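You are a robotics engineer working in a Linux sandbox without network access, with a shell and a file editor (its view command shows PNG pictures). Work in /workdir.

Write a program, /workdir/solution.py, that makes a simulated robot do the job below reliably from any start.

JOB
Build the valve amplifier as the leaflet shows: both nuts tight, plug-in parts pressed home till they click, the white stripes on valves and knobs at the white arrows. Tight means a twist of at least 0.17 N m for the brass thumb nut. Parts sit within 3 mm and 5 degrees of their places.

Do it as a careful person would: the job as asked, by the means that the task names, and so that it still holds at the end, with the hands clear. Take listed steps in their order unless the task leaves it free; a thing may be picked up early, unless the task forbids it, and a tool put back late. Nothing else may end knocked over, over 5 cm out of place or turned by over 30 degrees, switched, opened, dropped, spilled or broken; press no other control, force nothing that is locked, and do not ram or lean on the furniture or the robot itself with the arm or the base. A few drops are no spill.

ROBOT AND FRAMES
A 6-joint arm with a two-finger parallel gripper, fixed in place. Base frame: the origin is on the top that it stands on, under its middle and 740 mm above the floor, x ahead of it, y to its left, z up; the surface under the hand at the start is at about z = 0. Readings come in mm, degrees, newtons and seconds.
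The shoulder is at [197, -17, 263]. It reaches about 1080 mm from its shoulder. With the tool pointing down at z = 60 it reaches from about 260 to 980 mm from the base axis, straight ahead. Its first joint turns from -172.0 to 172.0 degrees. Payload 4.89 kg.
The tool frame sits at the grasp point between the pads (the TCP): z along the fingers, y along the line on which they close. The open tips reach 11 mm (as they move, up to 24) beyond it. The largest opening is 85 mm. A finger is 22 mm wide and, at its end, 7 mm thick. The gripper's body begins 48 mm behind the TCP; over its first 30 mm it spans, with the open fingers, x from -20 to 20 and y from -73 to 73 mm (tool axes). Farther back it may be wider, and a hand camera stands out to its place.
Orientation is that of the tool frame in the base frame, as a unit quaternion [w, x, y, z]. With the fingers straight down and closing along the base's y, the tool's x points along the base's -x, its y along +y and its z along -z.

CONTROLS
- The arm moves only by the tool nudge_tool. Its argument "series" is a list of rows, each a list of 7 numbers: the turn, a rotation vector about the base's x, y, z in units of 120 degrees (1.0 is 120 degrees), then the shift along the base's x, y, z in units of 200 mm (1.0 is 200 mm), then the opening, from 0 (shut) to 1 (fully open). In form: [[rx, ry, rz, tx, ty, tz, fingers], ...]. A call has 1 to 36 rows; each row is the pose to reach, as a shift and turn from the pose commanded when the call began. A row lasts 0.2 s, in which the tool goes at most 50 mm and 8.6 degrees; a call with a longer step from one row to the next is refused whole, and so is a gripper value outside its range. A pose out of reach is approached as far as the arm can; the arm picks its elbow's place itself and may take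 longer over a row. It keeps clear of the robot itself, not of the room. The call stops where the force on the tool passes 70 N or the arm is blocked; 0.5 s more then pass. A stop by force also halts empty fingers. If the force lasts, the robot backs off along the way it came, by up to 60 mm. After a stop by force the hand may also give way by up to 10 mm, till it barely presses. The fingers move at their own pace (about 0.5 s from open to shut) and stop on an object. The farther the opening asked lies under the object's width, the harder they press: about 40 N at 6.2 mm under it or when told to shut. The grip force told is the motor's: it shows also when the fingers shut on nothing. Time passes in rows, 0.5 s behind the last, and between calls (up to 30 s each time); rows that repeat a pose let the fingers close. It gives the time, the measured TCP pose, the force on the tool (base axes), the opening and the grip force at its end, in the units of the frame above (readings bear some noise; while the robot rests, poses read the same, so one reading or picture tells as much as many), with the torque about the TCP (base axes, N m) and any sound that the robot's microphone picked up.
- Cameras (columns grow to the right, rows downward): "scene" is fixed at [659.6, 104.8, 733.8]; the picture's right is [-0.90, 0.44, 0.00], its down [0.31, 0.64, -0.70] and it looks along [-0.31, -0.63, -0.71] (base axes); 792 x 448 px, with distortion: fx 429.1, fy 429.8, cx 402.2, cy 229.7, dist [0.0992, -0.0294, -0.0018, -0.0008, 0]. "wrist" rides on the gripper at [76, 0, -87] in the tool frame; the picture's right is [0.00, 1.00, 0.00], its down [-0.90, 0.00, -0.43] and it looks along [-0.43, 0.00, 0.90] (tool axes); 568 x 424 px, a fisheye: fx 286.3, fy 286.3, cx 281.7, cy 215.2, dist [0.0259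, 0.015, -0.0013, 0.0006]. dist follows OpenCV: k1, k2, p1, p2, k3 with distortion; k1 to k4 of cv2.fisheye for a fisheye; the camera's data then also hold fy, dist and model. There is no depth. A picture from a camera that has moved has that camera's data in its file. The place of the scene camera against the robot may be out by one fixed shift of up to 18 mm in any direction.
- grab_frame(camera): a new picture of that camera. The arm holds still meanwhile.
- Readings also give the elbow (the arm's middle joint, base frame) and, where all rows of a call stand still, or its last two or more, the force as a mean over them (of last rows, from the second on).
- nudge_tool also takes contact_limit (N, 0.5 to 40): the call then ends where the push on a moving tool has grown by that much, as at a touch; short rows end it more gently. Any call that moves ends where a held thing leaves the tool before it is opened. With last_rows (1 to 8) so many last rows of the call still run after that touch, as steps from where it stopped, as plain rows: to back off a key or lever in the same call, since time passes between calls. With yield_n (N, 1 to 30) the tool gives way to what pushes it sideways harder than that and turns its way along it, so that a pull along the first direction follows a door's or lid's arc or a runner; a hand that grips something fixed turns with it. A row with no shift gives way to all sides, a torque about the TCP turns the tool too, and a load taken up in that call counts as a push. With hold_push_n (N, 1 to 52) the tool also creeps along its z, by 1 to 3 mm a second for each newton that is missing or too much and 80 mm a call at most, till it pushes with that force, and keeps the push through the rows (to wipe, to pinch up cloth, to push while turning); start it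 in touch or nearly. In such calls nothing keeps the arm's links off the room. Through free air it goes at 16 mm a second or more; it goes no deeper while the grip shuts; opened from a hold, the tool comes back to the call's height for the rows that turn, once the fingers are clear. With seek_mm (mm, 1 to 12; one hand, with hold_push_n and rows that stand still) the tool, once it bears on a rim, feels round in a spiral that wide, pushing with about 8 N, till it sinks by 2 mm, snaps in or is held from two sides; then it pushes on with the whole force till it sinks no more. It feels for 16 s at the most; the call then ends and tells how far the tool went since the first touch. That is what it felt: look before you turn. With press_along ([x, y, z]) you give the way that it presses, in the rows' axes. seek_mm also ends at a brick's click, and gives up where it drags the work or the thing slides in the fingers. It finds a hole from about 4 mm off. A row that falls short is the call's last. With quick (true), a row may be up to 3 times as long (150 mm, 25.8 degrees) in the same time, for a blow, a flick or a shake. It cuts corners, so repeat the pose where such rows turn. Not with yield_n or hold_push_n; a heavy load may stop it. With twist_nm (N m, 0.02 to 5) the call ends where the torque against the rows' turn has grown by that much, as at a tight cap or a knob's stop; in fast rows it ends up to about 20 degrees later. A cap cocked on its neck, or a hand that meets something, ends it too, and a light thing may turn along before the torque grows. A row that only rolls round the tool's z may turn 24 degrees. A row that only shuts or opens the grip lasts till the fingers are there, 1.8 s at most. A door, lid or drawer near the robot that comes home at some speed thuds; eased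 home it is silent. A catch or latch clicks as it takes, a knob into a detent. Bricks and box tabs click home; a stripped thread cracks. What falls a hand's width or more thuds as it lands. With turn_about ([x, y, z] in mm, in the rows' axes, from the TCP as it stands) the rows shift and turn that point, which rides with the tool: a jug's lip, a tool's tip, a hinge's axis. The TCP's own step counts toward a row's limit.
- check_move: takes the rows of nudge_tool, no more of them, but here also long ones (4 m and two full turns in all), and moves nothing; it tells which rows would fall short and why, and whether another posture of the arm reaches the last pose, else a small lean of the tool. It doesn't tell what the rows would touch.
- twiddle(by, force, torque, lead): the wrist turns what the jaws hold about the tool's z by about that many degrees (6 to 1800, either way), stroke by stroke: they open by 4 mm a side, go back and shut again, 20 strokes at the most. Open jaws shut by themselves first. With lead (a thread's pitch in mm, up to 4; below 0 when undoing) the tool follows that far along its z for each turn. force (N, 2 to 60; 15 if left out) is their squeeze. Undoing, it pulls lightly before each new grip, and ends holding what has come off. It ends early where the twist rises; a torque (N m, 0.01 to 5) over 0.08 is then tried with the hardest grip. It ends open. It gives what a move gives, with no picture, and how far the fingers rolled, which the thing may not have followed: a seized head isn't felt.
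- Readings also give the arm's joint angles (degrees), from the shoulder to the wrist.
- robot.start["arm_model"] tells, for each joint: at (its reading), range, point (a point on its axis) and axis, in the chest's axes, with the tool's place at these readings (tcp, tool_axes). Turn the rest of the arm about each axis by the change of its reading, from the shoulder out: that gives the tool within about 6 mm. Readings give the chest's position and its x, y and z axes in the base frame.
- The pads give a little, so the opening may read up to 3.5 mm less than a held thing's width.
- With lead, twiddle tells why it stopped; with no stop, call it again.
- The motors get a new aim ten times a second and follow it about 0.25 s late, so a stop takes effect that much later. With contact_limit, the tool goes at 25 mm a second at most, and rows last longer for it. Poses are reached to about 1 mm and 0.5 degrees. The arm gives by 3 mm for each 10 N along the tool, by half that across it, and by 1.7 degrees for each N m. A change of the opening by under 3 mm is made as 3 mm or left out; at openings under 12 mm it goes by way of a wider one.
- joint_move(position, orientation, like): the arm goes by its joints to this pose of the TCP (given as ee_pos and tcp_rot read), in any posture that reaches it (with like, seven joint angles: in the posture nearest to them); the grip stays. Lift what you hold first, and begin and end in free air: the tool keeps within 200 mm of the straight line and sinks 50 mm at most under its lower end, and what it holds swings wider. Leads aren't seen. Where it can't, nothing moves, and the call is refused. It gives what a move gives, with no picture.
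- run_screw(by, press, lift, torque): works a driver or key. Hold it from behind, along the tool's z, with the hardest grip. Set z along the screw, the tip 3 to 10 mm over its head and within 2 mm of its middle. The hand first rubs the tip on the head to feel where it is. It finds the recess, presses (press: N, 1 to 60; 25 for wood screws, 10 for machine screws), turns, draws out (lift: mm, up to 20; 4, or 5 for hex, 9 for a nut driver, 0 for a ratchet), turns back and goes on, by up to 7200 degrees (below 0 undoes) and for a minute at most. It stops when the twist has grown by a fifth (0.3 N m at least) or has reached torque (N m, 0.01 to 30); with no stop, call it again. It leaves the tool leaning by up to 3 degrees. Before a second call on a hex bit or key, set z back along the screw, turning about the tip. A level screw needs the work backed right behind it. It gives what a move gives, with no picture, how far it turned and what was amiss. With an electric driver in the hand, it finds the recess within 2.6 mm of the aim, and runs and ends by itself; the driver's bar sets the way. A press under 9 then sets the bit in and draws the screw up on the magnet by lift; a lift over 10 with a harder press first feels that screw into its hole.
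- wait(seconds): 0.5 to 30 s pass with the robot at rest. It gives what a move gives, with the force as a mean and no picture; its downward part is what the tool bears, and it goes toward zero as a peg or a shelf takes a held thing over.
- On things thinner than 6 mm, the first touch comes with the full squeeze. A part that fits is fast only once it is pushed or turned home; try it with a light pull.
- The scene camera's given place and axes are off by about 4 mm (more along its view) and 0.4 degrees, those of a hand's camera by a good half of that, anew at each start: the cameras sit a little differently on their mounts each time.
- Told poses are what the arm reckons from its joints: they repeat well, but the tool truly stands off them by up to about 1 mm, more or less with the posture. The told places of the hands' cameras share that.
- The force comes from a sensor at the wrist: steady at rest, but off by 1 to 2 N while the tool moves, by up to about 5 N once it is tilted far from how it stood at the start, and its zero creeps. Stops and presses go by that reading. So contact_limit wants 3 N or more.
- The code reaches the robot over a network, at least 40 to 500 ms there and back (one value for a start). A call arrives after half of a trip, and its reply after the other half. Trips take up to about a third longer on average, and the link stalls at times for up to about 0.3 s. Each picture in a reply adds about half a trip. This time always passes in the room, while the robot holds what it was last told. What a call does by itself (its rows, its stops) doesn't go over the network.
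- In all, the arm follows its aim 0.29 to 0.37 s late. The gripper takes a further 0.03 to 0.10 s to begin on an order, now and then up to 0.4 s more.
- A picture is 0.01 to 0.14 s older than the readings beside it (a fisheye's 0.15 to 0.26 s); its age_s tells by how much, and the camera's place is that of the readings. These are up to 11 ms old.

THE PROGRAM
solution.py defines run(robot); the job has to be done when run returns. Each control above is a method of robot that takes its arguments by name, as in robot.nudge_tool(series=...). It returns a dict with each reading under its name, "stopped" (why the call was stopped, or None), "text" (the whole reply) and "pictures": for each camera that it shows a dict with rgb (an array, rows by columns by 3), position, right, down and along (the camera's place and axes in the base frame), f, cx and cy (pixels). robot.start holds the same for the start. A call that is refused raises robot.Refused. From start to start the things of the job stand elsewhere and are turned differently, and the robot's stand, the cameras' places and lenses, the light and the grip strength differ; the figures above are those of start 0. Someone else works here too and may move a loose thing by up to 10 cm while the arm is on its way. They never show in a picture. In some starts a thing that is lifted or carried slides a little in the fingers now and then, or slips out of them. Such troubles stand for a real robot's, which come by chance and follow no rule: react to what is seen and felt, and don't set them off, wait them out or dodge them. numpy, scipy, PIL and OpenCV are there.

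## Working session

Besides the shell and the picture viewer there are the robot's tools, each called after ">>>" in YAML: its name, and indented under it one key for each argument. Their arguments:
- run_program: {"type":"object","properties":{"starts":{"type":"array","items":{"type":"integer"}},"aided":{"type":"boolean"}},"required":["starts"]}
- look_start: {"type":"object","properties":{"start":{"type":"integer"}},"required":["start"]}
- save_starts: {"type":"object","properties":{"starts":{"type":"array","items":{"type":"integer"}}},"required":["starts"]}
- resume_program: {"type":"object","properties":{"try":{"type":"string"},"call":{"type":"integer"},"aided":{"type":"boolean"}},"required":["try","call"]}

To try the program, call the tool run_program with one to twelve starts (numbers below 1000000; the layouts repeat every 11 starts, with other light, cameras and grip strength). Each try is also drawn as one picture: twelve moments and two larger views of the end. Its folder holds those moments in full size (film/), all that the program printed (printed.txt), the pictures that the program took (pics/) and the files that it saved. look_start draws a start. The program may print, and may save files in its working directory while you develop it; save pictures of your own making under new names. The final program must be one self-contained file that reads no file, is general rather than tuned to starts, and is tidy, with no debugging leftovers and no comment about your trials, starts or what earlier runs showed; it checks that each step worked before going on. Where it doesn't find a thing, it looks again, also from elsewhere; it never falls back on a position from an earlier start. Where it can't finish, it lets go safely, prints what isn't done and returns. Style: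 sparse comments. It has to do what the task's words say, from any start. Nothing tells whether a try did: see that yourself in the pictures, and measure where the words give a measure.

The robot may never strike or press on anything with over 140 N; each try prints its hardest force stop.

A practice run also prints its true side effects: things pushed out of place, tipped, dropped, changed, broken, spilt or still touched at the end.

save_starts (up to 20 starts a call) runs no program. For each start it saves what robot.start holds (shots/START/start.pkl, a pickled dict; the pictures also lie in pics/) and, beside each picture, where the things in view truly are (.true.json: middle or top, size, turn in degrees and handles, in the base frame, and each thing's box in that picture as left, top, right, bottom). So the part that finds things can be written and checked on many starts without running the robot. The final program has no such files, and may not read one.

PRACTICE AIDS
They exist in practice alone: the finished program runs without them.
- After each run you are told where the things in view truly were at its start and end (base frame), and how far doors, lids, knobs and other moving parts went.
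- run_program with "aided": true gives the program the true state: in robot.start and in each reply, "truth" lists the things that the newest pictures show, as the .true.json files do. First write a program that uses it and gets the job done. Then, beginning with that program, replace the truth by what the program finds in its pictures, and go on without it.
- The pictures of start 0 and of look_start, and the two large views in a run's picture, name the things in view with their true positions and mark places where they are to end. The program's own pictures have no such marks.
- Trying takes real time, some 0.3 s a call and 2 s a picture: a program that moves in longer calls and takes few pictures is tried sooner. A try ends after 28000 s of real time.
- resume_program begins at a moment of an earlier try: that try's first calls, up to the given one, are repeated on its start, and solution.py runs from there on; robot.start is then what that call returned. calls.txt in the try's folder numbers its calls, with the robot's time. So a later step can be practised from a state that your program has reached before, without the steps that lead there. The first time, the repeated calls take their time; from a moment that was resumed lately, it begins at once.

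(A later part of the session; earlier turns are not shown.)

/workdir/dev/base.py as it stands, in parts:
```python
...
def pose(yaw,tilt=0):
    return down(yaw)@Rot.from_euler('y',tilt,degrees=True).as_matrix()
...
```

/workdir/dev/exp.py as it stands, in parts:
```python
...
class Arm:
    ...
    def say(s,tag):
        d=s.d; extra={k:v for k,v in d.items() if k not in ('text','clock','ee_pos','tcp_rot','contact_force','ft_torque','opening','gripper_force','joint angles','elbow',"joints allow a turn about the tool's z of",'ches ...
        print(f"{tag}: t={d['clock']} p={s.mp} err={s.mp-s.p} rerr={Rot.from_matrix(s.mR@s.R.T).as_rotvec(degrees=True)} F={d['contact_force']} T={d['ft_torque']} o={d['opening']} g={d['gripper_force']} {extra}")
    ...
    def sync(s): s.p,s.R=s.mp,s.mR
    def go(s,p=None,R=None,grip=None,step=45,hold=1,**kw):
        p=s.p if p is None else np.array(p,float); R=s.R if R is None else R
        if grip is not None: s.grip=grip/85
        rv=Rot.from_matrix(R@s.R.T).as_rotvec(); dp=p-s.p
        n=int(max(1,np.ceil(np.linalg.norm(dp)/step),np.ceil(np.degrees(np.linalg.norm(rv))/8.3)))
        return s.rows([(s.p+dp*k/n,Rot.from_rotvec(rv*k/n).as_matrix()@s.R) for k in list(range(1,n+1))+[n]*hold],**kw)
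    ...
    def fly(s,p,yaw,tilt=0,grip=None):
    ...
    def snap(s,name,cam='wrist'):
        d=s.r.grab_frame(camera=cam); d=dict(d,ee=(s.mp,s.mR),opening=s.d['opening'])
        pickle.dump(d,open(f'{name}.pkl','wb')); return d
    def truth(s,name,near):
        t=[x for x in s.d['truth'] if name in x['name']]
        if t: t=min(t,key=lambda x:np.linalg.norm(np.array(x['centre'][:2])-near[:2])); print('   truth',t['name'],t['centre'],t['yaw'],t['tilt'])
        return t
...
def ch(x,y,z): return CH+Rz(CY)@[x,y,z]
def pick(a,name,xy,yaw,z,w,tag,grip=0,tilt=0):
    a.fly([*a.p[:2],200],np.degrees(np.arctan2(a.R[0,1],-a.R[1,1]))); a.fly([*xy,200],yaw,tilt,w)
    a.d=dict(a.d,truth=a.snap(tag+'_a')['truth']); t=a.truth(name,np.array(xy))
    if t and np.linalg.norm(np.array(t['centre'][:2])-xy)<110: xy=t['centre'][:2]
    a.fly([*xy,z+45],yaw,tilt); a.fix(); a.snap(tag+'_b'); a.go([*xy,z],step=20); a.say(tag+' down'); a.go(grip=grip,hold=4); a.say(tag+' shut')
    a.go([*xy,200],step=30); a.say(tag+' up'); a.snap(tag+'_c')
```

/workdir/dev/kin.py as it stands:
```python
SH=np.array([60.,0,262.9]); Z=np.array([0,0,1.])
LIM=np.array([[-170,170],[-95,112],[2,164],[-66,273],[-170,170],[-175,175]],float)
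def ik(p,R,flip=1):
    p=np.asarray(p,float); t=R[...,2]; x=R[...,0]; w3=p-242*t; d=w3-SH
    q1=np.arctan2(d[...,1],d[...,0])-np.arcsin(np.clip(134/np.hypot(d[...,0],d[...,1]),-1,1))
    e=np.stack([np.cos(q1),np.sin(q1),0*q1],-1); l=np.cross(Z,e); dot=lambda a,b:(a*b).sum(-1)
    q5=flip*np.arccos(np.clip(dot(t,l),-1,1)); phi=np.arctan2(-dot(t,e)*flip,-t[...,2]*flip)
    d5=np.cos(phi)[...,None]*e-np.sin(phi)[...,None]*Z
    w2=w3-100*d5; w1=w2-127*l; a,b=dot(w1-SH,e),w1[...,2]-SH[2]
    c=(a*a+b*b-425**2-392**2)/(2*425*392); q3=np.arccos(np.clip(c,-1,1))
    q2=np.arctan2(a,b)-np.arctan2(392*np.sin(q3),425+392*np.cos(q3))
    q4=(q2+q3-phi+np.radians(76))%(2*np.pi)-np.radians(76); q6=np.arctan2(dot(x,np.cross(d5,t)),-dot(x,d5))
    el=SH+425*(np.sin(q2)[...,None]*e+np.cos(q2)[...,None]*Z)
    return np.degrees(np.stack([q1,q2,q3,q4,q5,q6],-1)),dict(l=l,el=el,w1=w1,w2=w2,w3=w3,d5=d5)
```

```bash
cd /workdir; cat $(ls -d runs/* | tail -1)/printed.txt
```

```text
fly: t=3.2 p=[ 449.9 -329.5  100. ] err=[-0.1  0.5  0. ] rerr=[-0.06 -0.1   0.1 ] F=[0.1, -0.4, -0.5] T=[0.05, -0.01, 0.0] o=85.0 g=0.1 {}
wait: t=4.4 p=[ 449.9 -329.7  100.2] err=[-0.1  0.3  0.2] rerr=[0.  0.  0.1] F=[0.3, -0.4, 0.2] T=[0.07, 0.01, -0.01] o=85.0 g=0.1 {'mean force': [0.2, -0.33, -0.02]}
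wait: t=5.7 p=[ 449.9 -329.7  100.2] err=[-0.1  0.3  0.2] rerr=[0.  0.  0.1] F=[0.1, -0.3, 0.0] T=[0.04, -0.01, -0.01] o=85.0 g=0.1 {'mean force': [0.16, -0.39, -0.04]}
wait: t=6.9 p=[ 449.9 -329.7  100.2] err=[-0.1  0.3  0.2] rerr=[0.  0.  0.1] F=[0.1, -0.1, -0.1] T=[0.01, -0.01, 0.0] o=85.0 g=0.0 {'mean force': [0.08, -0.42, -0.06]}
fix: t=8.2 p=[ 449.9 -329.7  100.2] err=[-0.1  0.3  0.2] rerr=[0.  0.  0.1] F=[-0.1, -0.5, -0.1] T=[0.06, -0.04, -0.01] o=85.0 g=0.1 {}
wait: t=9.4 p=[ 449.9 -329.7  100.2] err=[-0.1  0.3  0.2] rerr=[0.  0.  0.1] F=[0.4, -0.6, -0.1] T=[0.08, 0.04, -0.01] o=85.0 g=0.1 {'mean force': [0.11, -0.39, -0.05]}
touch 85: t=16.3 p=[ 450.2 -330.1   10.7] err=[ 0.2 -0.1 10.7] rerr=[0.  0.  0.1] F=[0.1, 0.2, 1.1] T=[0.0, -0.01, -0.01] o=85.0 g=0.3 {'stopped': "stopped in row 13: the force on the tool changed by as much as was asked; the commanded pose now lies on the row's line, as far along as the tool got", 'stopped in row 13': "the force on the tool changed by as much as was asked; the commanded pose now lies on the row's line, as far along as the tool got"}
wait: t=17.5 p=[ 450.2 -330.1   10.8] err=[ 0.2 -0.1 10.8] rerr=[0.  0.  0.1] F=[0.2, -0.4, 0.5] T=[0.03, 0.01, 0.0] o=85.0 g=0.2 {'mean force': [0.15, -0.33, 0.62]}
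up: t=18.8 p=[ 449.9 -330.1   20.8] err=[-0.3  0.   0. ] rerr=[0. 0. 0.] F=[0.1, 0.1, -0.5] T=[-0.01, 0.0, -0.02] o=85.0 g=0.1 {}
touch 70: t=25.2 p=[ 450.2 -329.9   16.2] err=[ 0.2  0.1 16.2] rerr=[ 0.    0.   -0.41] F=[0.5, -0.1, 0.8] T=[0.03, 0.08, -0.01] o=70.6 g=0.5 {'stopped': "stopped in row 10: the force on the tool changed by as much as was asked; the commanded pose now lies on the row's line, as far along as the tool got", 'stopped in row 10': "the force on the tool changed by as much as was asked; the commanded pose now lies on the row's line, as far along as the tool got"}
wait: t=26.4 p=[ 450.2 -329.9   16.2] err=[ 0.2  0.1 16.2] rerr=[ 0.    0.   -0.41] F=[0.3, 0.0, 0.6] T=[0.02, 0.06, 0.0] o=69.8 g=0.4 {'mean force': [0.38, -0.04, 0.63]}
up: t=27.7 p=[ 450.2 -329.8   25.6] err=[ 0.   0.1 -0.6] rerr=[0. 0. 0.] F=[0.3, 0.4, -0.7] T=[-0.04, 0.02, -0.04] o=69.8 g=0.1 {}
touch 55: t=33.8 p=[ 450.5 -330.4   19.8] err=[ 0.5 -0.4 19.8] rerr=[0.   0.   0.16] F=[0.6, -0.1, 0.6] T=[0.03, 0.09, -0.01] o=55.4 g=0.1 {'stopped': "stopped in row 9: the force on the tool changed by as much as was asked; the commanded pose now lies on the row's line, as far along as the tool got", 'stopped in row 9': "the force on the tool changed by as much as was asked; the commanded pose now lies on the row's line, as far along as the tool got"}
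wait: t=35.0 p=[ 450.5 -330.4   19.8] err=[ 0.5 -0.4 19.8] rerr=[-0.16 -0.04  0.16] F=[0.7, -0.6, 0.4] T=[0.07, 0.08, -0.01] o=55.4 g=0.1 {'mean force': [0.62, -0.32, 0.45]}
up: t=36.3 p=[ 450.3 -330.2   30.3] err=[-0.2  0.2  0.5] rerr=[0. 0. 0.] F=[0.2, 0.0, -0.4] T=[-0.01, 0.02, -0.04] o=55.4 g=0.1 {}
touch 40: t=42.0 p=[ 450.1 -330.2   22.5] err=[ 0.1 -0.2 22.5] rerr=[-0.   -0.    0.16] F=[0.1, -0.4, 0.1] T=[0.05, 0.02, -0.01] o=40.2 g=0.1 {'stopped': "stopped in row 7: the force on the tool changed by as much as was asked; the commanded pose now lies on the row's line, as far along as the tool got", 'stopped in row 7': "the force on the tool changed by as much as was asked; the commanded pose now lies on the row's line, as far along as the tool got"}
wait: t=43.2 p=[ 450.1 -330.2   22.6] err=[ 0.1 -0.2 22.6] rerr=[-0.16 -0.04  0.16] F=[0.3, -0.2, 0.2] T=[0.02, 0.04, 0.0] o=40.2 g=0.0 {'mean force': [0.29, -0.19, 0.04]}
up: t=44.5 p=[ 449.9 -330.2   33. ] err=[-0.2  0.   0.4] rerr=[0. 0. 0.] F=[-0.3, 0.2, -0.7] T=[-0.02, -0.06, -0.03] o=40.2 g=0.1 {}
touch 25: t=50.0 p=[ 450.1 -330.    23.9] err=[ 0.1  0.  23.9] rerr=[ 0.37  0.18 -0.16] F=[0.3, 0.0, 0.8] T=[-0.01, 0.04, 0.0] o=25.4 g=0.0 {'stopped': "stopped in row 6: the force on the tool changed by as much as was asked; the commanded pose now lies on the row's line, as far along as the tool got", 'stopped in row 6': "the force on the tool changed by as much as was asked; the commanded pose now lies on the row's line, as far along as the tool got"}
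wait: t=51.2 p=[ 450.1 -330.    23.9] err=[ 0.1  0.  23.9] rerr=[ 0.37  0.18 -0.16] F=[0.1, 0.0, 0.2] T=[-0.01, 0.01, 0.02] o=25.4 g=0.2 {'mean force': [0.17, -0.13, 0.37]}
up: t=52.5 p=[ 450.1 -330.1   33.5] err=[ 0.  -0.1 -0.4] rerr=[0. 0. 0.] F=[0.0, 0.0, -0.5] T=[0.01, 0.0, -0.02] o=25.4 g=0.1 {}
touch 12: t=58.1 p=[ 450.  -329.8   24.3] err=[ 0.   0.2 24.3] rerr=[-0.21 -0.14 -0.16] F=[0.2, 0.0, 0.7] T=[0.01, 0.02, 0.01] o=12.1 g=0.1 {'stopped': "stopped in row 7: the force on the tool changed by as much as was asked; the commanded pose now lies on the row's line, as far along as the tool got", 'stopped in row 7': "the force on the tool changed by as much as was asked; the commanded pose now lies on the row's line, as far along as the tool got"}
wait: t=59.3 p=[ 450.  -329.7   24.3] err=[ 0.   0.3 24.3] rerr=[-0.21 -0.14 -0.16] F=[0.6, -0.3, 0.3] T=[0.04, 0.08, 0.0] o=12.1 g=0.1 {'mean force': [0.41, -0.27, 0.39]}
up: t=60.6 p=[ 450.3 -329.7   34.3] err=[0.3 0.  0. ] rerr=[0. 0. 0.] F=[0.4, -0.4, -0.3] T=[0.08, 0.05, -0.02] o=12.1 g=0.0 {}
touch 0: t=66.2 p=[ 449.3 -330.4   23.8] err=[-0.7 -0.4 23.8] rerr=[0.16 0.04 0.1 ] F=[-0.2, -0.3, 0.4] T=[0.03, -0.06, 0.0] o=0.0 g=30.0 {'stopped': "stopped in row 6: the force on the tool changed by as much as was asked; the commanded pose now lies on the row's line, as far along as the tool got", 'stopped in row 6': "the force on the tool changed by as much as was asked; the commanded pose now lies on the row's line, as far along as the tool got"}
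wait: t=67.4 p=[ 449.3 -330.4   23.8] err=[-0.7 -0.4 23.8] rerr=[0.21 0.14 0.1 ] F=[-0.3, -0.2, 0.2] T=[0.03, -0.06, 0.0] o=0.0 g=30.1 {'mean force': [-0.1, -0.22, 0.22]}
up: t=68.7 p=[ 449.4 -330.7   33.9] err=[ 0.1 -0.3  0.1] rerr=[0. 0. 0.] F=[-0.2, -0.1, -1.1] T=[0.02, -0.03, -0.03] o=0.0 g=29.9 {}
   truth ring transformer [89.0, -858.0, 14.0] -10.0 0
tr0 down: t=80.1 p=[  89.3 -857.9   25.8] err=[ 0.3  0.1 -0.2] rerr=[-0.08  0.08  0.16] F=[0.3, -0.4, -0.4] T=[0.04, 0.04, 0.0] o=85.0 g=0.2 {}
tr0 shut: t=82.4 p=[  89.5 -857.8   26.2] err=[0.5 0.2 0.2] rerr=[-0.08  0.08  0.16] F=[-0.8, 0.3, 0.2] T=[-0.01, -0.05, 0.0] o=55.8 g=39.5 {'mean force': [0.27, -0.05, 0.37]}
tr0 up: t=84.8 p=[  89.6 -857.9  199.9] err=[ 0.6  0.1 -0.1] rerr=[-0.16  0.    0.16] F=[0.2, -0.2, -4.2] T=[0.04, 0.02, -0.03] o=55.8 g=39.5 {}
over: t=94.5 p=[ 271.2 -683.3  134.6] err=[ 1.61  0.1  -0.4 ] rerr=[ 0.15  0.49 -1.42] F=[0.5, -0.1, -3.5] T=[0.02, 0.07, 0.02] o=55.4 g=38.5 {}
in: t=98.2 p=[ 270.4 -683.3   91.8] err=[ 0.81  0.1  11.8 ] rerr=[ 0.06  0.73 -1.58] F=[-2.8, 0.5, -4.5] T=[0.0, 0.05, -0.02] o=55.4 g=38.0 {'stopped': "stopped in row 13: the force on the tool changed by as much as was asked; the commanded pose now lies on the row's line, as far along as the tool got", 'stopped in row 13': "the force on the tool changed by as much as was asked; the commanded pose now lies on the row's line, as far along as the tool got"}
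   truth ring transformer [269.0, -683.0, 72.0] 176.0 0
   truth clamp plate [140.0, -522.0, 6.0] -172.0 0
pl0 down: t=115.1 p=[ 139.6 -521.4   24.8] err=[-0.4  0.6 -0.2] rerr=[-0.   -0.16  0.16] F=[-0.3, -0.3, -0.1] T=[0.04, -0.04, 0.0] o=49.9 g=0.0 {}
pl0 shut: t=117.2 p=[ 139.6 -521.6   26.2] err=[-0.4  0.4  1.2] rerr=[-0.   -0.16  0.16] F=[-0.1, 0.4, 2.7] T=[0.02, -0.01, 0.01] o=20.3 g=40.3 {'mean force': [-0.03, 0.3, 2.72]}
pl0 up: t=119.5 p=[ 139.7 -521.7  200.1] err=[-0.3  0.3  0.1] rerr=[-0.   -0.16  0.16] F=[-0.1, -0.2, -0.6] T=[0.04, -0.01, 0.0] o=20.3 g=39.4 {}
over: t=129.4 p=[ 271.5 -682.6  135.4] err=[1.91 0.8  0.4 ] rerr=[ 0.07  0.57 -1.58] F=[-0.2, 0.0, -0.9] T=[0.0, -0.05, -0.01] o=20.3 g=40.0 {}
in: t=131.6 p=[ 271.7 -683.   129.3] err=[ 2.11  0.4  22.3 ] rerr=[-0.02  0.65 -1.58] F=[0.1, -0.4, 0.2] T=[0.02, -0.02, -0.01] o=20.3 g=39.8 {'stopped': "stopped in row 6: the force on the tool changed by as much as was asked; the commanded pose now lies on the row's line, as far along as the tool got", 'stopped in row 6': "the force on the tool changed by as much as was asked; the commanded pose now lies on the row's line, as far along as the tool got"}
seek: t=135.3 p=[ 270.  -683.8  112.2] err=[ -1.7  -0.8 -17.1] rerr=[ 0.01 -0.49  0.16] F=[-0.1, 0.1, 0.5] T=[-0.03, 0.0, -0.01] o=20.3 g=40.0 {'stopped': 'stopped in row 6: it sank and bears again, or is held from two sides; the commanded pose is now the measured one', 'mean force': [-1.13, 0.03, 3.77], 'the tool went since the first touch': [-1.7, -0.7, -16.9], 'stopped in row 6': 'it sank and bears again, or is held from two sides; the commanded pose is now the measured one'}
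   truth clamp plate [270.0, -683.0, 92.0] 3.0 0
   truth brass thumb nut [238.0, -785.0, 7.0] -158.0 0
nut0 down: t=149.0 p=[ 237.8 -786.5   27.3] err=[-0.2 -1.5  1.3] rerr=[ 0.34  0.   -0.11] F=[0.3, -3.3, 2.6] T=[0.31, 0.06, 0.04] o=50.3 g=0.1 {}
nut0 shut: t=151.2 p=[ 237.8 -785.2   26.1] err=[-0.2 -0.2  0.1] rerr=[ 0.34  0.11 -0.11] F=[0.0, -0.3, -0.6] T=[0.03, 0.0, -0.01] o=25.0 g=39.5 {'mean force': [0.11, -0.43, -0.03]}
nut0 up: t=153.4 p=[ 237.7 -785.7  199.7] err=[-0.3 -0.7 -0.3] rerr=[ 0.34  0.11 -0.  ] F=[-0.4, 0.0, -0.7] T=[0.01, -0.04, -0.02] o=25.0 g=40.4 {}
over: t=160.1 p=[ 271.9 -683.2  137.1] err=[2.31 0.2  0.1 ] rerr=[-0.26  0.56 -1.58] F=[0.2, 0.1, -0.8] T=[-0.03, 0.03, 0.0] o=25.0 g=40.0 {}
in: t=162.7 p=[ 270.3 -684.2  126.9] err=[ 0.71 -0.8  16.9 ] rerr=[-0.26  0.56 -1.58] F=[-4.2, -1.6, -2.0] T=[-0.08, -0.04, -0.03] o=25.0 g=40.0 {'stopped': "stopped in row 7: the force on the tool changed by as much as was asked; the commanded pose now lies on the row's line, as far along as the tool got", 'stopped in row 7': "the force on the tool changed by as much as was asked; the commanded pose now lies on the row's line, as far along as the tool got"}
twiddle: t=229.4 p=[ 269.9 -683.9  124. ] err=[-0.4  0.3 -2.9] rerr=[  -1.51   -0.28 -179.18] F=[0.1, 0.0, -0.4] T=[0.0, 0.01, 0.0] o=37.4 g=0.1 {'mean force': [0.07, 0.04, -0.34], 'fingers rolled': 1080.0, 'strokes': 7}
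   truth brass thumb nut [270.0, -684.0, 106.0] -67.0 0
```

```bash
cd /workdir/dev; cat > t6.py <<'E'
def plug(a,tag,name,tgt,yaw,tilt,ztouch,force,w,seek=3,look=22,**kw):
    a.fly([*tgt[:2],max(200,ztouch+45)],yaw,tilt); a.fly([*tgt[:2],ztouch+look],yaw,tilt); a.say(tag+' over'); a.snap(tag+'_d')
    a.go([*tgt[:2],ztouch-22],step=4,hold=0,contact_limit=4); a.say(tag+' in'); a.sync()
    a.go(hold=5,hold_push_n=force,seek_mm=seek,**kw); a.say(tag+' seek'); a.sync()
    a.go(hold=8,hold_push_n=force,**kw); a.say(tag+' press'); a.sync()
    a.go(grip=w,hold=2); a.say(tag+' open'); a.go([*tgt[:2],max(200,ztouch+45)]); a.d=dict(a.d,truth=a.snap(tag+'_e')['truth']); a.truth(name,a.p)
def run(robot):
    a=Arm(robot); F=CY-90
    if robot.start['ee_pos'][0]<200:
        t=pose(75,20)[:,2]; xy=np.array([51,-439,20])-t*14
        a.fly([150,-480,200],120); pick(a,'xx',xy[:2],75,xy[2],35,'fu',tilt=20)
        t=pose(F,20)[:,2]; plug(a,'fu','fuse',ch(0,64,0)-t*14,F,20,73+xy[2],15,30,press_along=[0,0,-1])
        pick(a,'capacitor',(219,-876),140,45,45,'ca'); plug(a,'ca','capacitor',ch(43,58,0),F,0,70+45,25,36)
        pick(a,'xx',(187,-195),0,97,50,'re'); plug(a,'re','rectifier',ch(0,0,0),F,0,73+91,25,45)
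    else:
        pick(a,'power',(209,-422),-163,82,50,'pw')
        a.go([209,-422,86]); a.go([209,-422,75],step=1,hold=0,contact_limit=3); a.say('set'); a.sync(); a.go(grip=50,hold=3); a.go([209,-422,150]);
        pick(a,'power',(209,-422),-163,82,50,'pw'); plug(a,'pw','power',ch(72,-10,0),F,0,73+82,25,45)
        pick(a,'driver',(255,-265),90,66,40,'dr'); plug(a,'dr','driver',ch(40,-62,0),F,0,67+53,20,35)
        pick(a,'ring',(493,-166),150,25.5,45,'ri',grip=28); plug(a,'ri','ring',ch(40,-62,0),F,0,118+20,12,38)
        pick(a,'knob',(351,-237),-10,28,45,'kn'); plug(a,'kn','knob',ch(115,-60,0),F,0,74+28,20,40)
E
cat geo.py base.py kin.py exp.py t6.py > ../solution.py
```

```text
(no output)
```

>>> run_program:
  starts: [0,11]
  aided: true

```text
start 0: the program ran to its end; ended at 125 s after 58 calls; force stops 0; side effects: none; picture: runs/009_start0/film.png
truly, at the start (base frame, mm): amplifier chassis middle [371.0, -625.0, 52.0], turned -177.0 degrees; ring transformer middle [190.0, -965.0, 14.0], turned -25.0 degrees; clamp plate middle [140.0, -522.0, 6.0], turned -172.0 degrees; ring transformer middle [89.0, -858.0, 14.0], turned -10.0 degrees; clamp plate middle [112.0, -644.0, 6.0], turned -136.0 degrees; red damper ring middle [493.0, -166.0, 6.0], turned -84.0 degrees; red damper ring middle [221.0, -481.0, 6.0], turned 99.0 degrees; brass thumb nut middle [429.0, -784.0, 7.0], turned -50.0 degrees; brass thumb nut middle [238.0, -785.0, 7.0], turned -158.0 degrees; power valve middle [297.0, -472.0, 46.0], turned 20.0 degrees; driver valve middle [255.0, -374.0, 29.0], turned 103.0 degrees; blue capacitor middle [367.0, -868.0, 23.0], turned -78.0 degrees; black knob middle [351.0, -237.0, 9.0], turned 80.0 degrees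; power valve middle [209.0, -422.0, 46.0], turned -73.0 degrees; driver valve middle [255.0, -265.0, 42.0], turned 90.0 degrees; blue capacitor middle [219.0, -876.0, 23.0], turned -107.0 degrees
truly, at the end (base frame, mm): amplifier chassis middle [371.0, -625.0, 52.0], turned -177.0 degrees; clamp plate middle [140.0, -522.0, 6.0], turned -172.0 degrees; ring transformer middle [89.0, -858.0, 14.0], turned -10.0 degrees; clamp plate middle [112.0, -644.0, 6.0], turned -136.0 degrees; red damper ring middle [493.0, -166.0, 6.0], turned -84.0 degrees; red damper ring middle [221.0, -481.0, 6.0], turned 99.0 degrees; brass thumb nut middle [429.0, -784.0, 7.0], turned -50.0 degrees; brass thumb nut middle [238.0, -785.0, 7.0], turned -158.0 degrees; power valve middle [297.0, -472.0, 46.0], turned 20.0 degrees; driver valve middle [255.0, -374.0, 29.0], turned 103.0 degrees; blue capacitor middle [367.0, -868.0, 23.0], turned -78.0 degrees; black knob middle [351.0, -237.0, 9.0], turned 80.0 degrees; power valve middle [209.0, -422.0, 46.0], turned -73.0 degrees; driver valve middle [255.0, -265.0, 42.0], turned 90.0 degrees; blue capacitor middle [331.0, -688.0, 81.0], turned -154.0 degrees; black knob middle [360.0, -144.0, 9.0], turned 20.0 degrees
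ain, or is held from two sides; the commanded pose is now the measured one'}
ca press: t=70.6 p=[ 330.7 -687.6  102.4] err=[ 0.1 -0.1 -0.2] rerr=[0. 0. 0.] F=[-1.0, 8.7, 24.8] T=[0.24, 0.2, 0.0] o=25.0 g=39.9 {'mean force': [-0.9, 7.59, 21.3]}
ca open: t=73.2 p=[ 330.6 -687.5  102.6] err=[-0.1  0.1  0.2] rerr=[-0.08 -0.08 -0.  ] F=[0.2, 0.1, 0.1] T=[-0.02, 0.03, 0.0] o=36.3 g=0.1 {'mean force': [0.23, 0.14, -0.08]}
   truth blue capacitor [331.0, -688.0, 81.0] -154.0 0
SHORT: t=76.5 p=[ 332.4 -688.1  188.1] err=[  0.46  -0.17 -11.9 ] rerr=[-0.15 -0.33 -0.01] F=[0.1, -0.4, -0.5] T=[0.06, 0.01, -0.02] o=36.3 g=0.1 {}
SHORT: t=81.7 p=[ 186.6 -194.8  146.3] err=[-0.4  0.2  4.3] rerr=[ 0.   -0.23  0.  ] F=[0.7, -0.2, 0.1] T=[0.02, 0.09, 0.0] o=50.3 g=0.0 {'out of reach, approached as far as the arm can': "row 2 (row 2: the arm would meet the robot's body; short by 4.0 mm and 0.0 degrees)"}
re down: t=84.4 p=[ 186.6 -194.8  145.8] err=[-0.4  0.2 48.8] rerr=[0. 0. 0.] F=[0.4, -0.1, 0.1] T=[0.02, 0.05, 0.01] o=50.3 g=0.1 {'out of reach, approached as far as the arm can': "row 1 (row 1: the arm would meet the robot's body; short by 16.0 mm and 0.0 degrees)"}
re shut: t=86.7 p=[ 186.6 -194.8  145.8] err=[-0.4  0.2 48.8] rerr=[0. 0. 0.] F=[0.6, -0.3, 0.1] T=[0.05, 0.08, 0.0] o=0.0 g=30.6 {'mean force': [0.42, -0.23, 0.0]}
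re up: t=88.6 p=[ 186.8 -194.3  248.7] err=[-0.2  0.7 48.7] rerr=[0. 0. 0.] F=[0.5, -0.1, -0.3] T=[0.02, 0.05, -0.03] o=0.0 g=30.6 {}
SHORT: t=92.5 p=[ 371.4 -627.3  257.9] err=[-0.24  0.32 48.9 ] rerr=[-0.16 -0.   -0.28] F=[0.0, 0.1, -0.3] T=[0.0, 0.01, -0.01] o=0.0 g=30.5 {}
re over: t=94.0 p=[ 371.5 -627.7  185.8] err=[-0.14 -0.08 -0.2 ] rerr=[-0.16 -0.    0.2 ] F=[0.4, -0.5, -0.3] T=[0.06, 0.07, -0.01] o=0.0 g=30.5 {}
re in: t=97.4 p=[ 371.4 -627.6  141.9] err=[-0.24  0.02 -0.1 ] rerr=[-0.16 -0.    0.2 ] F=[0.4, -0.1, 0.0] T=[0.04, 0.06, 0.01] o=0.0 g=30.2 {}
re seek: t=117.7 p=[ 367.2 -628.    96.8] err=[ -4.2  -0.4 -45.1] rerr=[-0.24 -0.09  0.  ] F=[1.8, -4.0, 7.3] T=[0.04, 0.04, -0.01] o=0.0 g=30.9 {'mean force': [0.86, -1.51, 6.42], 'the tool went since the first touch': [-4.2, -0.1, 0.0]}
re press: t=120.4 p=[ 367.3 -628.    96.8] err=[0.1 0.  0. ] rerr=[ 0.07  0.25 -0.  ] F=[-1.3, 0.9, 24.5] T=[0.25, 0.17, 0.01] o=0.0 g=29.9 {'mean force': [-1.37, 0.49, 22.92]}
re open: t=123.0 p=[ 367.3 -627.8   96.6] err=[ 0.   0.2 -0.2] rerr=[ 0.08 -0.08  0.  ] F=[0.0, 0.3, -0.5] T=[-0.03, -0.01, -0.02] o=44.5 g=0.1 {'mean force': [0.27, -0.21, -0.36]}

start 11: the program ran to its end; ended at 164 s after 90 calls; force stops 0; side effects: none; picture: runs/009_start11/film.png
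truly, at the start (base frame, mm): amplifier chassis middle [371.0, -625.0, 52.0], turned -177.0 degrees; ring transformer middle [190.0, -965.0, 14.0], turned -25.0 degrees; clamp plate middle [140.0, -522.0, 6.0], turned -172.0 degrees; ring transformer middle [89.0, -858.0, 14.0], turned -10.0 degrees; clamp plate middle [112.0, -644.0, 6.0], turned -136.0 degrees; red damper ring middle [493.0, -166.0, 6.0], turned -84.0 degrees; red damper ring middle [221.0, -481.0, 6.0], turned 99.0 degrees; brass thumb nut middle [429.0, -784.0, 7.0], turned -50.0 degrees; brass thumb nut middle [238.0, -785.0, 7.0], turned -158.0 degrees; power valve middle [297.0, -472.0, 46.0], turned 20.0 degrees; driver valve middle [255.0, -374.0, 29.0], turned 103.0 degrees; blue capacitor middle [367.0, -868.0, 23.0], turned -78.0 degrees; black knob middle [351.0, -237.0, 9.0], turned 80.0 degrees; power valve middle [209.0, -422.0, 46.0], turned -73.0 degrees; driver valve middle [255.0, -265.0, 42.0], turned 90.0 degrees; blue capacitor middle [219.0, -876.0, 23.0], turned -107.0 degrees
truly, at the end (base frame, mm): amplifier chassis middle [371.0, -625.0, 52.0], turned -177.0 degrees; ring transformer middle [190.0, -965.0, 14.0], turned -25.0 degrees; clamp plate middle [140.0, -522.0, 6.0], turned -172.0 degrees; ring transformer middle [89.0, -858.0, 14.0], turned -10.0 degrees; clamp plate middle [112.0, -644.0, 6.0], turned -136.0 degrees; red damper ring middle [329.0, -568.0, 73.0], turned -143.0 degrees; red damper ring middle [221.0, -481.0, 6.0], turned 99.0 degrees; brass thumb nut middle [429.0, -784.0, 7.0], turned -50.0 degrees; brass thumb nut middle [238.0, -785.0, 7.0], turned -158.0 degrees; power valve middle [297.0, -472.0, 46.0], turned 20.0 degrees; driver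 valve middle [255.0, -374.0, 29.0], turned 103.0 degrees; blue capacitor middle [367.0, -868.0, 23.0], turned -78.0 degrees; black knob middle [253.0, -574.0, 70.0], turned -176.0 degrees; power valve middle [299.0, -621.0, 105.0], turned -177.0 degrees; driver valve middle [328.0, -568.0, 89.0], turned 93.0 degrees; blue capacitor middle [219.0, -876.0, 23.0], turned -107.0 degrees
] rerr=[-0.16 -0.   -0.08] F=[-1.6, 4.0, 12.2] T=[0.03, 0.11, -0.05] o=30.8 g=12.1 {'mean force': [-1.36, 3.64, 11.44]}
ri open: t=125.2 p=[ 329.  -567.7   89.7] err=[0.  0.1 0.1] rerr=[ 0.08 -0.08  0.08] F=[0.1, 0.3, 0.1] T=[-0.05, 0.02, -0.01] o=38.4 g=0.0 {'mean force': [-0.04, 0.17, 0.19]}
   truth red damper ring [329.0, -568.0, 73.0] -143.0 0
SHORT: t=128.2 p=[ 328.7 -567.2  195.5] err=[ 0.46  0.75 -4.5 ] rerr=[ 0.08 -0.08 -0.09] F=[0.1, 0.3, 0.0] T=[-0.04, 0.01, -0.01] o=38.4 g=0.0 {}
   truth black knob [351.0, -237.0, 9.0] 80.0 0
kn down: t=136.7 p=[ 351.1 -236.8   27.6] err=[ 0.1  0.2 -0.4] rerr=[-0.02 -0.23 -0.1 ] F=[0.1, 0.3, 0.2] T=[-0.04, 0.0, 0.01] o=45.1 g=0.1 {}
kn shut: t=138.7 p=[ 351.1 -236.8   27.8] err=[ 0.1  0.2 -0.2] rerr=[-0.13 -0.22 -0.1 ] F=[0.0, 0.0, 0.4] T=[-0.03, -0.01, 0.01] o=27.6 g=42.4 {'mean force': [-0.04, 0.02, 0.45]}
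kn up: t=140.9 p=[ 350.8 -236.1  199.8] err=[-0.2  0.9 -0.2] rerr=[-0.01 -0.11 -0.1 ] F=[0.1, 0.0, -0.3] T=[-0.01, 0.01, -0.02] o=27.6 g=43.1 {}
kn over: t=146.1 p=[ 253.6 -573.6  123.7] err=[ 0.13  0.53 -0.3 ] rerr=[-0.16 -0.   -0.28] F=[0.0, 0.0, 0.3] T=[0.01, -0.01, 0.01] o=27.6 g=42.3 {}
kn in: t=149.2 p=[ 253.3 -573.7   90. ] err=[-0.17  0.43 10.  ] rerr=[-0.16 -0.   -0.28] F=[0.0, -0.6, 1.7] T=[0.02, 0.0, -0.01] o=27.6 g=42.7 {'stopped': "stopped in row 11: the force on the tool changed by as much as was asked; the commanded pose now lies on the row's line, as far along as the tool got", 'stopped in row 11': "the force on the tool changed by as much as was asked; the commanded pose now lies on the row's line, as far along as the tool got"}
kn seek: t=156.6 p=[ 253.1 -574.3   88.8] err=[-0.2 -0.6 -1.2] rerr=[ 0.81  0.02 -0.  ] F=[0.0, 0.2, 0.6] T=[-0.08, 0.0, -0.01] o=27.6 g=42.9 {'stopped': 'stopped in row 6: it sank and bears again, or is held from two sides; the commanded pose is now the measured one', 'mean force': [-1.12, 1.14, 8.5], 'the tool went since the first touch': [-0.3, -0.5, -1.1], 'heard': 'snap', 'stopped in row 6': 'it sank and bears again, or is held from two sides; the commanded pose is now the measured one'}
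kn press: t=159.2 p=[ 253.1 -574.3   88.8] err=[0. 0. 0.] rerr=[0. 0. 0.] F=[-1.2, 7.5, 21.7] T=[0.09, 0.03, -0.02] o=27.6 g=43.2 {'mean force': [-1.18, 6.33, 18.78]}
kn open: t=161.6 p=[ 253.1 -574.3   88.8] err=[0. 0. 0.] rerr=[0. 0. 0.] F=[0.1, 0.1, -0.3] T=[0.0, 0.02, -0.01] o=40.0 g=0.1 {'mean force': [0.0, 0.14, -0.27]}
   truth black knob [253.0, -574.0, 70.0] -176.0 0
```

```bash
cd /workdir; for d in $(ls -d runs/* | tail -2); do echo $d; cat $d/printed.txt | sed -e "s/'stopped in row[^}]*}/}/" -e "s/; the commanded pose[^'\"]*//" -e 's/the force on the tool changed by as much as was asked/contact/'; done
```

```text
runs/009_start0
fu down: t=11.8 p=[  49.8 -443.4   32.8] err=[ 0.04  0.23 -0.36] rerr=[-0.03 -0.04 -0.2 ] F=[0.4, 0.3, 0.0] T=[-0.03, 0.06, -0.05] o=34.7 g=0.1 {}
fu shut: t=13.9 p=[  49.8 -443.4   32.8] err=[ 0.04  0.23 -0.36] rerr=[-0.03 -0.04 -0.2 ] F=[0.2, 0.1, 0.1] T=[-0.01, 0.04, -0.06] o=15.6 g=39.7 {'mean force': [0.32, 0.27, 0.09]}
fu up: t=16.3 p=[  49.8 -443.7  200.1] err=[ 0.04 -0.07  0.1 ] rerr=[-0.03 -0.04 -0.2 ] F=[0.2, 0.5, -0.4] T=[-0.04, 0.03, -0.08] o=15.6 g=40.1 {}
fu over: t=21.4 p=[ 375.7 -696.3  127.7] err=[ 0.22  0.   -0.46] rerr=[ 0.04 -0.03 -0.24] F=[-0.3, 0.6, -0.1] T=[-0.05, -0.02, -0.07] o=15.6 g=40.1 {}
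fu in: t=24.2 p=[ 375.3 -696.   103.4] err=[-0.18  0.3  19.24] rerr=[ 0.12  0.06 -0.23] F=[-0.2, 0.7, 0.0] T=[-0.02, 0.05, -0.05] o=15.6 g=39.7 {'stopped': "stopped in row 9: contact's line, as far along as the tool got", }
fu seek: t=30.9 p=[ 374.8 -695.6   98.1] err=[-0.5  0.4 -5.3] rerr=[-0.74 -0.23 -0.2 ] F=[0.3, 0.9, 1.1] T=[-0.04, 0.07, -0.04] o=15.6 g=39.8 {'stopped': }
fu press: t=33.6 p=[ 374.9 -695.7   98. ] err=[ 0.1 -0.1 -0.1] rerr=[0.07 0.24 0.04] F=[-0.7, 5.2, 13.9] T=[0.06, 0.13, -0.06] o=15.6 g=39.7 {'mean force': [-0.58, 4.86, 13.8]}
fu open: t=35.8 p=[ 374.8 -695.6   98.1] err=[-0.1  0.1  0.1] rerr=[-0.08 -0.08 -0.01] F=[0.4, 0.7, -0.3] T=[-0.07, 0.07, -0.03] o=30.0 g=0.0 {'mean force': [0.45, 0.62, 0.08]}
SHORT: t=39.5 p=[ 375.6 -696.   193.4] err=[ 0.12  0.3  -6.6 ] rerr=[ 0.   -0.16 -0.06] F=[0.3, 0.0, -0.1] T=[-0.01, 0.03, -0.02] o=30.0 g=0.1 {}
   truth blue capacitor [219.0, -876.0, 23.0] -107.0 0
ca down: t=47.2 p=[ 219.2 -876.1   44.5] err=[ 0.2 -0.1 -0.5] rerr=[-0.07  0.15 -0.13] F=[0.1, -0.3, -0.4] T=[0.07, 0.01, 0.01] o=45.2 g=0.1 {}
ca shut: t=49.4 p=[ 219.3 -876.2   44.6] err=[ 0.3 -0.2 -0.4] rerr=[-0.11  0.04  0.27] F=[0.2, -0.4, -0.2] T=[0.07, 0.03, 0.0] o=25.0 g=39.7 {'mean force': [0.24, -0.35, -0.16]}
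ca up: t=51.7 p=[ 219.4 -875.8  199.5] err=[ 0.4  0.2 -0.5] rerr=[ 0.22 -0.08  0.38] F=[-0.1, -0.1, -0.7] T=[0.0, -0.01, -0.04] o=25.0 g=40.1 {}
ca over: t=55.8 p=[ 332.  -687.9  136.6] err=[ 0.06  0.03 -0.4 ] rerr=[-0.24 -0.25  0.36] F=[0.2, -0.5, 0.0] T=[0.07, 0.03, 0.01] o=25.0 g=40.1 {}
ca in: t=58.7 p=[ 332.  -687.6  109. ] err=[ 0.06  0.33 16.  ] rerr=[-0.24 -0.25  0.36] F=[0.7, -0.7, -2.7] T=[0.05, 0.11, -0.01] o=25.0 g=40.0 {'stopped': "stopped in row 9: contact's line, as far along as the tool got", }
ca seek: t=67.9 p=[ 330.6 -687.5  102.6] err=[-1.4  0.1 -6.4] rerr=[-0.3  -0.82 -0.24] F=[1.0, 1.3, 1.0] T=[-0.03, 0.12, -0.01] o=25.0 g=40.8 {'stopped': }
ca press: t=70.6 p=[ 330.7 -687.6  102.4] err=[ 0.1 -0.1 -0.2] rerr=[0. 0. 0.] F=[-1.0, 8.7, 24.8] T=[0.24, 0.2, 0.0] o=25.0 g=39.9 {'mean force': [-0.9, 7.59, 21.3]}
ca open: t=73.2 p=[ 330.6 -687.5  102.6] err=[-0.1  0.1  0.2] rerr=[-0.08 -0.08 -0.  ] F=[0.2, 0.1, 0.1] T=[-0.02, 0.03, 0.0] o=36.3 g=0.1 {'mean force': [0.23, 0.14, -0.08]}
   truth blue capacitor [331.0, -688.0, 81.0] -154.0 0
SHORT: t=76.5 p=[ 332.4 -688.1  188.1] err=[  0.46  -0.17 -11.9 ] rerr=[-0.15 -0.33 -0.01] F=[0.1, -0.4, -0.5] T=[0.06, 0.01, -0.02] o=36.3 g=0.1 {}
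SHORT: t=81.7 p=[ 186.6 -194.8  146.3] err=[-0.4  0.2  4.3] rerr=[ 0.   -0.23  0.  ] F=[0.7, -0.2, 0.1] T=[0.02, 0.09, 0.0] o=50.3 g=0.0 {'out of reach, approached as far as the arm can': "row 2 (row 2: the arm would meet the robot's body; short by 4.0 mm and 0.0 degrees)"}
re down: t=84.4 p=[ 186.6 -194.8  145.8] err=[-0.4  0.2 48.8] rerr=[0. 0. 0.] F=[0.4, -0.1, 0.1] T=[0.02, 0.05, 0.01] o=50.3 g=0.1 {'out of reach, approached as far as the arm can': "row 1 (row 1: the arm would meet the robot's body; short by 16.0 mm and 0.0 degrees)"}
re shut: t=86.7 p=[ 186.6 -194.8  145.8] err=[-0.4  0.2 48.8] rerr=[0. 0. 0.] F=[0.6, -0.3, 0.1] T=[0.05, 0.08, 0.0] o=0.0 g=30.6 {'mean force': [0.42, -0.23, 0.0]}
re up: t=88.6 p=[ 186.8 -194.3  248.7] err=[-0.2  0.7 48.7] rerr=[0. 0. 0.] F=[0.5, -0.1, -0.3] T=[0.02, 0.05, -0.03] o=0.0 g=30.6 {}
SHORT: t=92.5 p=[ 371.4 -627.3  257.9] err=[-0.24  0.32 48.9 ] rerr=[-0.16 -0.   -0.28] F=[0.0, 0.1, -0.3] T=[0.0, 0.01, -0.01] o=0.0 g=30.5 {}
re over: t=94.0 p=[ 371.5 -627.7  185.8] err=[-0.14 -0.08 -0.2 ] rerr=[-0.16 -0.    0.2 ] F=[0.4, -0.5, -0.3] T=[0.06, 0.07, -0.01] o=0.0 g=30.5 {}
re in: t=97.4 p=[ 371.4 -627.6  141.9] err=[-0.24  0.02 -0.1 ] rerr=[-0.16 -0.    0.2 ] F=[0.4, -0.1, 0.0] T=[0.04, 0.06, 0.01] o=0.0 g=30.2 {}
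re seek: t=117.7 p=[ 367.2 -628.    96.8] err=[ -4.2  -0.4 -45.1] rerr=[-0.24 -0.09  0.  ] F=[1.8, -4.0, 7.3] T=[0.04, 0.04, -0.01] o=0.0 g=30.9 {'mean force': [0.86, -1.51, 6.42], 'the tool went since the first touch': [-4.2, -0.1, 0.0]}
re press: t=120.4 p=[ 367.3 -628.    96.8] err=[0.1 0.  0. ] rerr=[ 0.07  0.25 -0.  ] F=[-1.3, 0.9, 24.5] T=[0.25, 0.17, 0.01] o=0.0 g=29.9 {'mean force': [-1.37, 0.49, 22.92]}
re open: t=123.0 p=[ 367.3 -627.8   96.6] err=[ 0.   0.2 -0.2] rerr=[ 0.08 -0.08  0.  ] F=[0.0, 0.3, -0.5] T=[-0.03, -0.01, -0.02] o=44.5 g=0.1 {'mean force': [0.27, -0.21, -0.36]}
runs/009_start11
   truth power valve [209.0, -422.0, 46.0] -73.0 0
pw down: t=7.8 p=[ 209.3 -422.7   81.7] err=[ 0.3 -0.7 -0.3] rerr=[-0.02  0.11 -0.32] F=[0.0, 0.2, 0.2] T=[-0.03, -0.01, 0.01] o=49.9 g=0.0 {}
pw shut: t=9.8 p=[ 209.3 -422.7   82. ] err=[ 0.3 -0.7  0. ] rerr=[-0.02  0.11 -0.32] F=[-0.1, 0.3, 0.8] T=[-0.03, -0.03, 0.0] o=28.8 g=43.1 {'mean force': [0.0, 0.4, 0.7]}
pw up: t=11.6 p=[ 209.3 -422.1  199.5] err=[ 0.3 -0.1 -0.5] rerr=[-0.02  0.11 -0.32] F=[0.0, 0.2, -0.7] T=[-0.04, 0.01, -0.03] o=28.8 g=42.7 {}
set: t=15.4 p=[ 209.1 -422.4   81.9] err=[ 0.1 -0.4  6.9] rerr=[ 0.02 -0.11 -0.32] F=[0.5, 0.0, 0.6] T=[0.0, 0.06, 0.01] o=28.8 g=43.4 {'stopped': "stopped in row 6: contact's line, as far along as the tool got", }
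   truth power valve [209.0, -422.0, 46.0] -73.0 0
pw down: t=25.9 p=[ 208.8 -422.    82.2] err=[-0.2  0.   0.2] rerr=[ 0.02 -0.11  0.14] F=[0.4, 0.1, 0.0] T=[-0.02, 0.05, 0.0] o=50.4 g=0.0 {}
pw shut: t=28.2 p=[ 208.8 -422.2   82.4] err=[-0.2 -0.2  0.4] rerr=[ 0.02 -0.11  0.14] F=[0.7, 0.8, 2.9] T=[0.0, 0.1, 0.0] o=28.8 g=43.0 {'mean force': [0.39, 0.54, 1.81]}
pw up: t=30.0 p=[ 208.7 -421.4  200.2] err=[-0.3  0.6  0.2] rerr=[ 0.02 -0.11  0.14] F=[0.2, 0.1, -0.6] T=[-0.01, 0.03, -0.02] o=28.8 g=42.0 {}
pw over: t=35.1 p=[ 298.8 -621.7  176.8] err=[-0.39 -0.05 -0.2 ] rerr=[ 0.   -0.16  0.12] F=[0.5, 0.1, -0.2] T=[-0.02, 0.07, 0.0] o=28.8 g=42.4 {}
pw in: t=38.2 p=[ 298.9 -621.3  142.9] err=[-0.29  0.35  9.9 ] rerr=[0.   0.   0.12] F=[0.4, 0.2, 1.2] T=[-0.05, 0.07, 0.01] o=28.8 g=42.5 {'stopped': "stopped in row 11: contact's line, as far along as the tool got", }
pw seek: t=46.5 p=[ 296.6 -620.8  141.5] err=[-2.3  0.5 -1.4] rerr=[-0.74 -2.45  0.08] F=[7.1, -0.3, -1.2] T=[0.02, 0.67, 0.0] o=28.8 g=42.6 {'stopped': }
pw press: t=49.1 p=[ 296.6 -620.9  141.4] err=[ 0.  -0.1 -0.1] rerr=[ 0.09 -0.24 -0.08] F=[3.2, 9.9, 24.5] T=[0.18, 0.41, -0.05] o=29.2 g=43.2 {'mean force': [3.37, 8.58, 21.22]}
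pw open: t=51.6 p=[ 297.7 -620.9  141.2] err=[ 1.1  0.  -0.2] rerr=[-0.02  0.81  0.07] F=[0.3, 0.2, -0.2] T=[-0.04, 0.04, 0.0] o=45.6 g=0.1 {'mean force': [0.4, 0.23, -0.02]}
   truth power valve [299.0, -621.0, 105.0] -177.0 0
SHORT: t=54.4 p=[ 298.5 -621.9  188.3] err=[ -0.69  -0.25 -11.7 ] rerr=[-0.14 -0.65  0.06] F=[0.3, 0.6, -0.1] T=[-0.09, 0.04, -0.02] o=45.6 g=0.1 {}
   truth driver valve [255.0, -265.0, 42.0] 90.0 0
dr down: t=61.7 p=[ 255.2 -265.1   65.8] err=[ 0.2 -0.1 -0.2] rerr=[ 0.16 -0.   -0.08] F=[0.3, 0.0, 0.3] T=[-0.01, 0.04, 0.0] o=40.4 g=0.0 {}
dr shut: t=63.7 p=[ 255.2 -265.1   65.9] err=[ 0.2 -0.1 -0.1] rerr=[ 0.16 -0.   -0.08] F=[0.4, 0.2, 0.4] T=[-0.03, 0.05, 0.0] o=20.8 g=42.8 {'mean force': [0.48, 0.14, 0.35]}
dr up: t=65.7 p=[ 255.4 -264.5  199.5] err=[ 0.4  0.5 -0.5] rerr=[ 0.16 -0.   -0.08] F=[0.2, 0.2, -0.5] T=[-0.02, 0.02, -0.02] o=20.8 g=43.3 {}
dr over: t=69.8 p=[ 328.1 -568.1  142.2] err=[-0.14 -0.15  0.2 ] rerr=[0.   0.   0.04] F=[0.2, 0.0, 0.1] T=[0.0, 0.03, -0.01] o=20.8 g=43.1 {}
dr in: t=72.5 p=[ 327.9 -567.8  114.1] err=[-0.34  0.15 16.1 ] rerr=[0.   0.   0.04] F=[-0.1, 0.6, 1.5] T=[0.0, 0.04, 0.0] o=20.8 g=42.6 {'stopped': "stopped in row 9: contact's line, as far along as the tool got", }
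dr seek: t=80.6 p=[ 325.4 -567.3  114.5] err=[-2.5  0.5  0.4] rerr=[-0.89 -3.11  0.08] F=[0.4, 1.1, 3.0] T=[0.05, 0.04, -0.01] o=20.8 g=43.1 {'stopped': }
dr press: t=83.2 p=[ 325.9 -567.1  112.7] err=[ 0.5  0.2 -1.8] rerr=[-0.01  0.32 -0.  ] F=[0.6, 6.3, 19.0] T=[0.19, 0.32, -0.03] o=20.8 g=42.8 {'mean force': [0.02, 5.5, 17.21], 'heard': 'snap'}
dr open: t=85.7 p=[ 326.3 -567.1  112.7] err=[0.4 0.  0. ] rerr=[ 0.07  0.41 -0.16] F=[0.2, 0.2, -0.1] T=[-0.03, 0.0, -0.01] o=35.5 g=0.0 {'mean force': [0.46, 0.38, -0.04]}
   truth driver valve [328.0, -568.0, 89.0] 93.0 0
SHORT: t=88.5 p=[ 328.5 -567.6  191.7] err=[ 0.26  0.35 -8.3 ] rerr=[-0.07 -0.25 -0.03] F=[0.3, 0.0, -0.2] T=[-0.01, 0.03, -0.02] o=35.5 g=0.1 {}
   truth red damper ring [493.0, -166.0, 6.0] -84.0 0
ri down: t=96.4 p=[ 493.3 -165.9   25.5] err=[0.3 0.1 0. ] rerr=[0.14 0.08 0.2 ] F=[0.4, -0.2, 0.4] T=[0.03, 0.04, 0.0] o=45.6 g=0.1 {}
ri shut: t=98.4 p=[ 493.3 -165.9   25.6] err=[0.3 0.1 0.1] rerr=[ 0.14  0.08 -0.38] F=[0.2, 0.1, 0.2] T=[-0.02, 0.01, 0.0] o=30.8 g=11.8 {'mean force': [0.33, 0.13, 0.43]}
ri up: t=100.6 p=[ 492.8 -165.8  200. ] err=[-0.2  0.2  0. ] rerr=[ 0.14  0.08 -0.38] F=[0.2, -0.3, -0.1] T=[0.04, 0.04, -0.02] o=30.8 g=11.7 {}
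ri over: t=105.0 p=[ 328.9 -567.5  160. ] err=[0.66 0.45 0.  ] rerr=[-0.08 -0.08 -0.12] F=[0.1, 0.0, 0.3] T=[-0.02, 0.01, 0.0] o=30.8 g=12.0 {}
ri in: t=108.3 p=[ 329.  -567.7  115.7] err=[ 0.76  0.25 -0.3 ] rerr=[ 0.    0.   -0.12] F=[0.1, -0.3, 0.2] T=[0.04, 0.01, 0.0] o=30.8 g=12.0 {}
ri seek: t=120.5 p=[ 329.1 -567.6   89.7] err=[  0.1   0.1 -26. ] rerr=[ 0.37  1.39 -0.81] F=[-1.3, 0.1, 0.9] T=[-0.01, 0.03, -0.02] o=30.8 g=11.8 {'stopped': }
ri press: t=123.1 p=[ 329.  -567.8   89.6] err=[-0.1 -0.2 -0.1] rerr=[-0.16 -0.   -0.08] F=[-1.6, 4.0, 12.2] T=[0.03, 0.11, -0.05] o=30.8 g=12.1 {'mean force': [-1.36, 3.64, 11.44]}
ri open: t=125.2 p=[ 329.  -567.7   89.7] err=[0.  0.1 0.1] rerr=[ 0.08 -0.08  0.08] F=[0.1, 0.3, 0.1] T=[-0.05, 0.02, -0.01] o=38.4 g=0.0 {'mean force': [-0.04, 0.17, 0.19]}
   truth red damper ring [329.0, -568.0, 73.0] -143.0 0
SHORT: t=128.2 p=[ 328.7 -567.2  195.5] err=[ 0.46  0.75 -4.5 ] rerr=[ 0.08 -0.08 -0.09] F=[0.1, 0.3, 0.0] T=[-0.04, 0.01, -0.01] o=38.4 g=0.0 {}
   truth black knob [351.0, -237.0, 9.0] 80.0 0
kn down: t=136.7 p=[ 351.1 -236.8   27.6] err=[ 0.1  0.2 -0.4] rerr=[-0.02 -0.23 -0.1 ] F=[0.1, 0.3, 0.2] T=[-0.04, 0.0, 0.01] o=45.1 g=0.1 {}
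kn shut: t=138.7 p=[ 351.1 -236.8   27.8] err=[ 0.1  0.2 -0.2] rerr=[-0.13 -0.22 -0.1 ] F=[0.0, 0.0, 0.4] T=[-0.03, -0.01, 0.01] o=27.6 g=42.4 {'mean force': [-0.04, 0.02, 0.45]}
kn up: t=140.9 p=[ 350.8 -236.1  199.8] err=[-0.2  0.9 -0.2] rerr=[-0.01 -0.11 -0.1 ] F=[0.1, 0.0, -0.3] T=[-0.01, 0.01, -0.02] o=27.6 g=43.1 {}
kn over: t=146.1 p=[ 253.6 -573.6  123.7] err=[ 0.13  0.53 -0.3 ] rerr=[-0.16 -0.   -0.28] F=[0.0, 0.0, 0.3] T=[0.01, -0.01, 0.01] o=27.6 g=42.3 {}
kn in: t=149.2 p=[ 253.3 -573.7   90. ] err=[-0.17  0.43 10.  ] rerr=[-0.16 -0.   -0.28] F=[0.0, -0.6, 1.7] T=[0.02, 0.0, -0.01] o=27.6 g=42.7 {'stopped': "stopped in row 11: contact's line, as far along as the tool got", }
kn seek: t=156.6 p=[ 253.1 -574.3   88.8] err=[-0.2 -0.6 -1.2] rerr=[ 0.81  0.02 -0.  ] F=[0.0, 0.2, 0.6] T=[-0.08, 0.0, -0.01] o=27.6 g=42.9 {'stopped': }
kn press: t=159.2 p=[ 253.1 -574.3   88.8] err=[0. 0. 0.] rerr=[0. 0. 0.] F=[-1.2, 7.5, 21.7] T=[0.09, 0.03, -0.02] o=27.6 g=43.2 {'mean force': [-1.18, 6.33, 18.78]}
kn open: t=161.6 p=[ 253.1 -574.3   88.8] err=[0. 0. 0.] rerr=[0. 0. 0.] F=[0.1, 0.1, -0.3] T=[0.0, 0.02, -0.01] o=40.0 g=0.1 {'mean force': [0.0, 0.14, -0.27]}
   truth black knob [253.0, -574.0, 70.0] -176.0 0
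```

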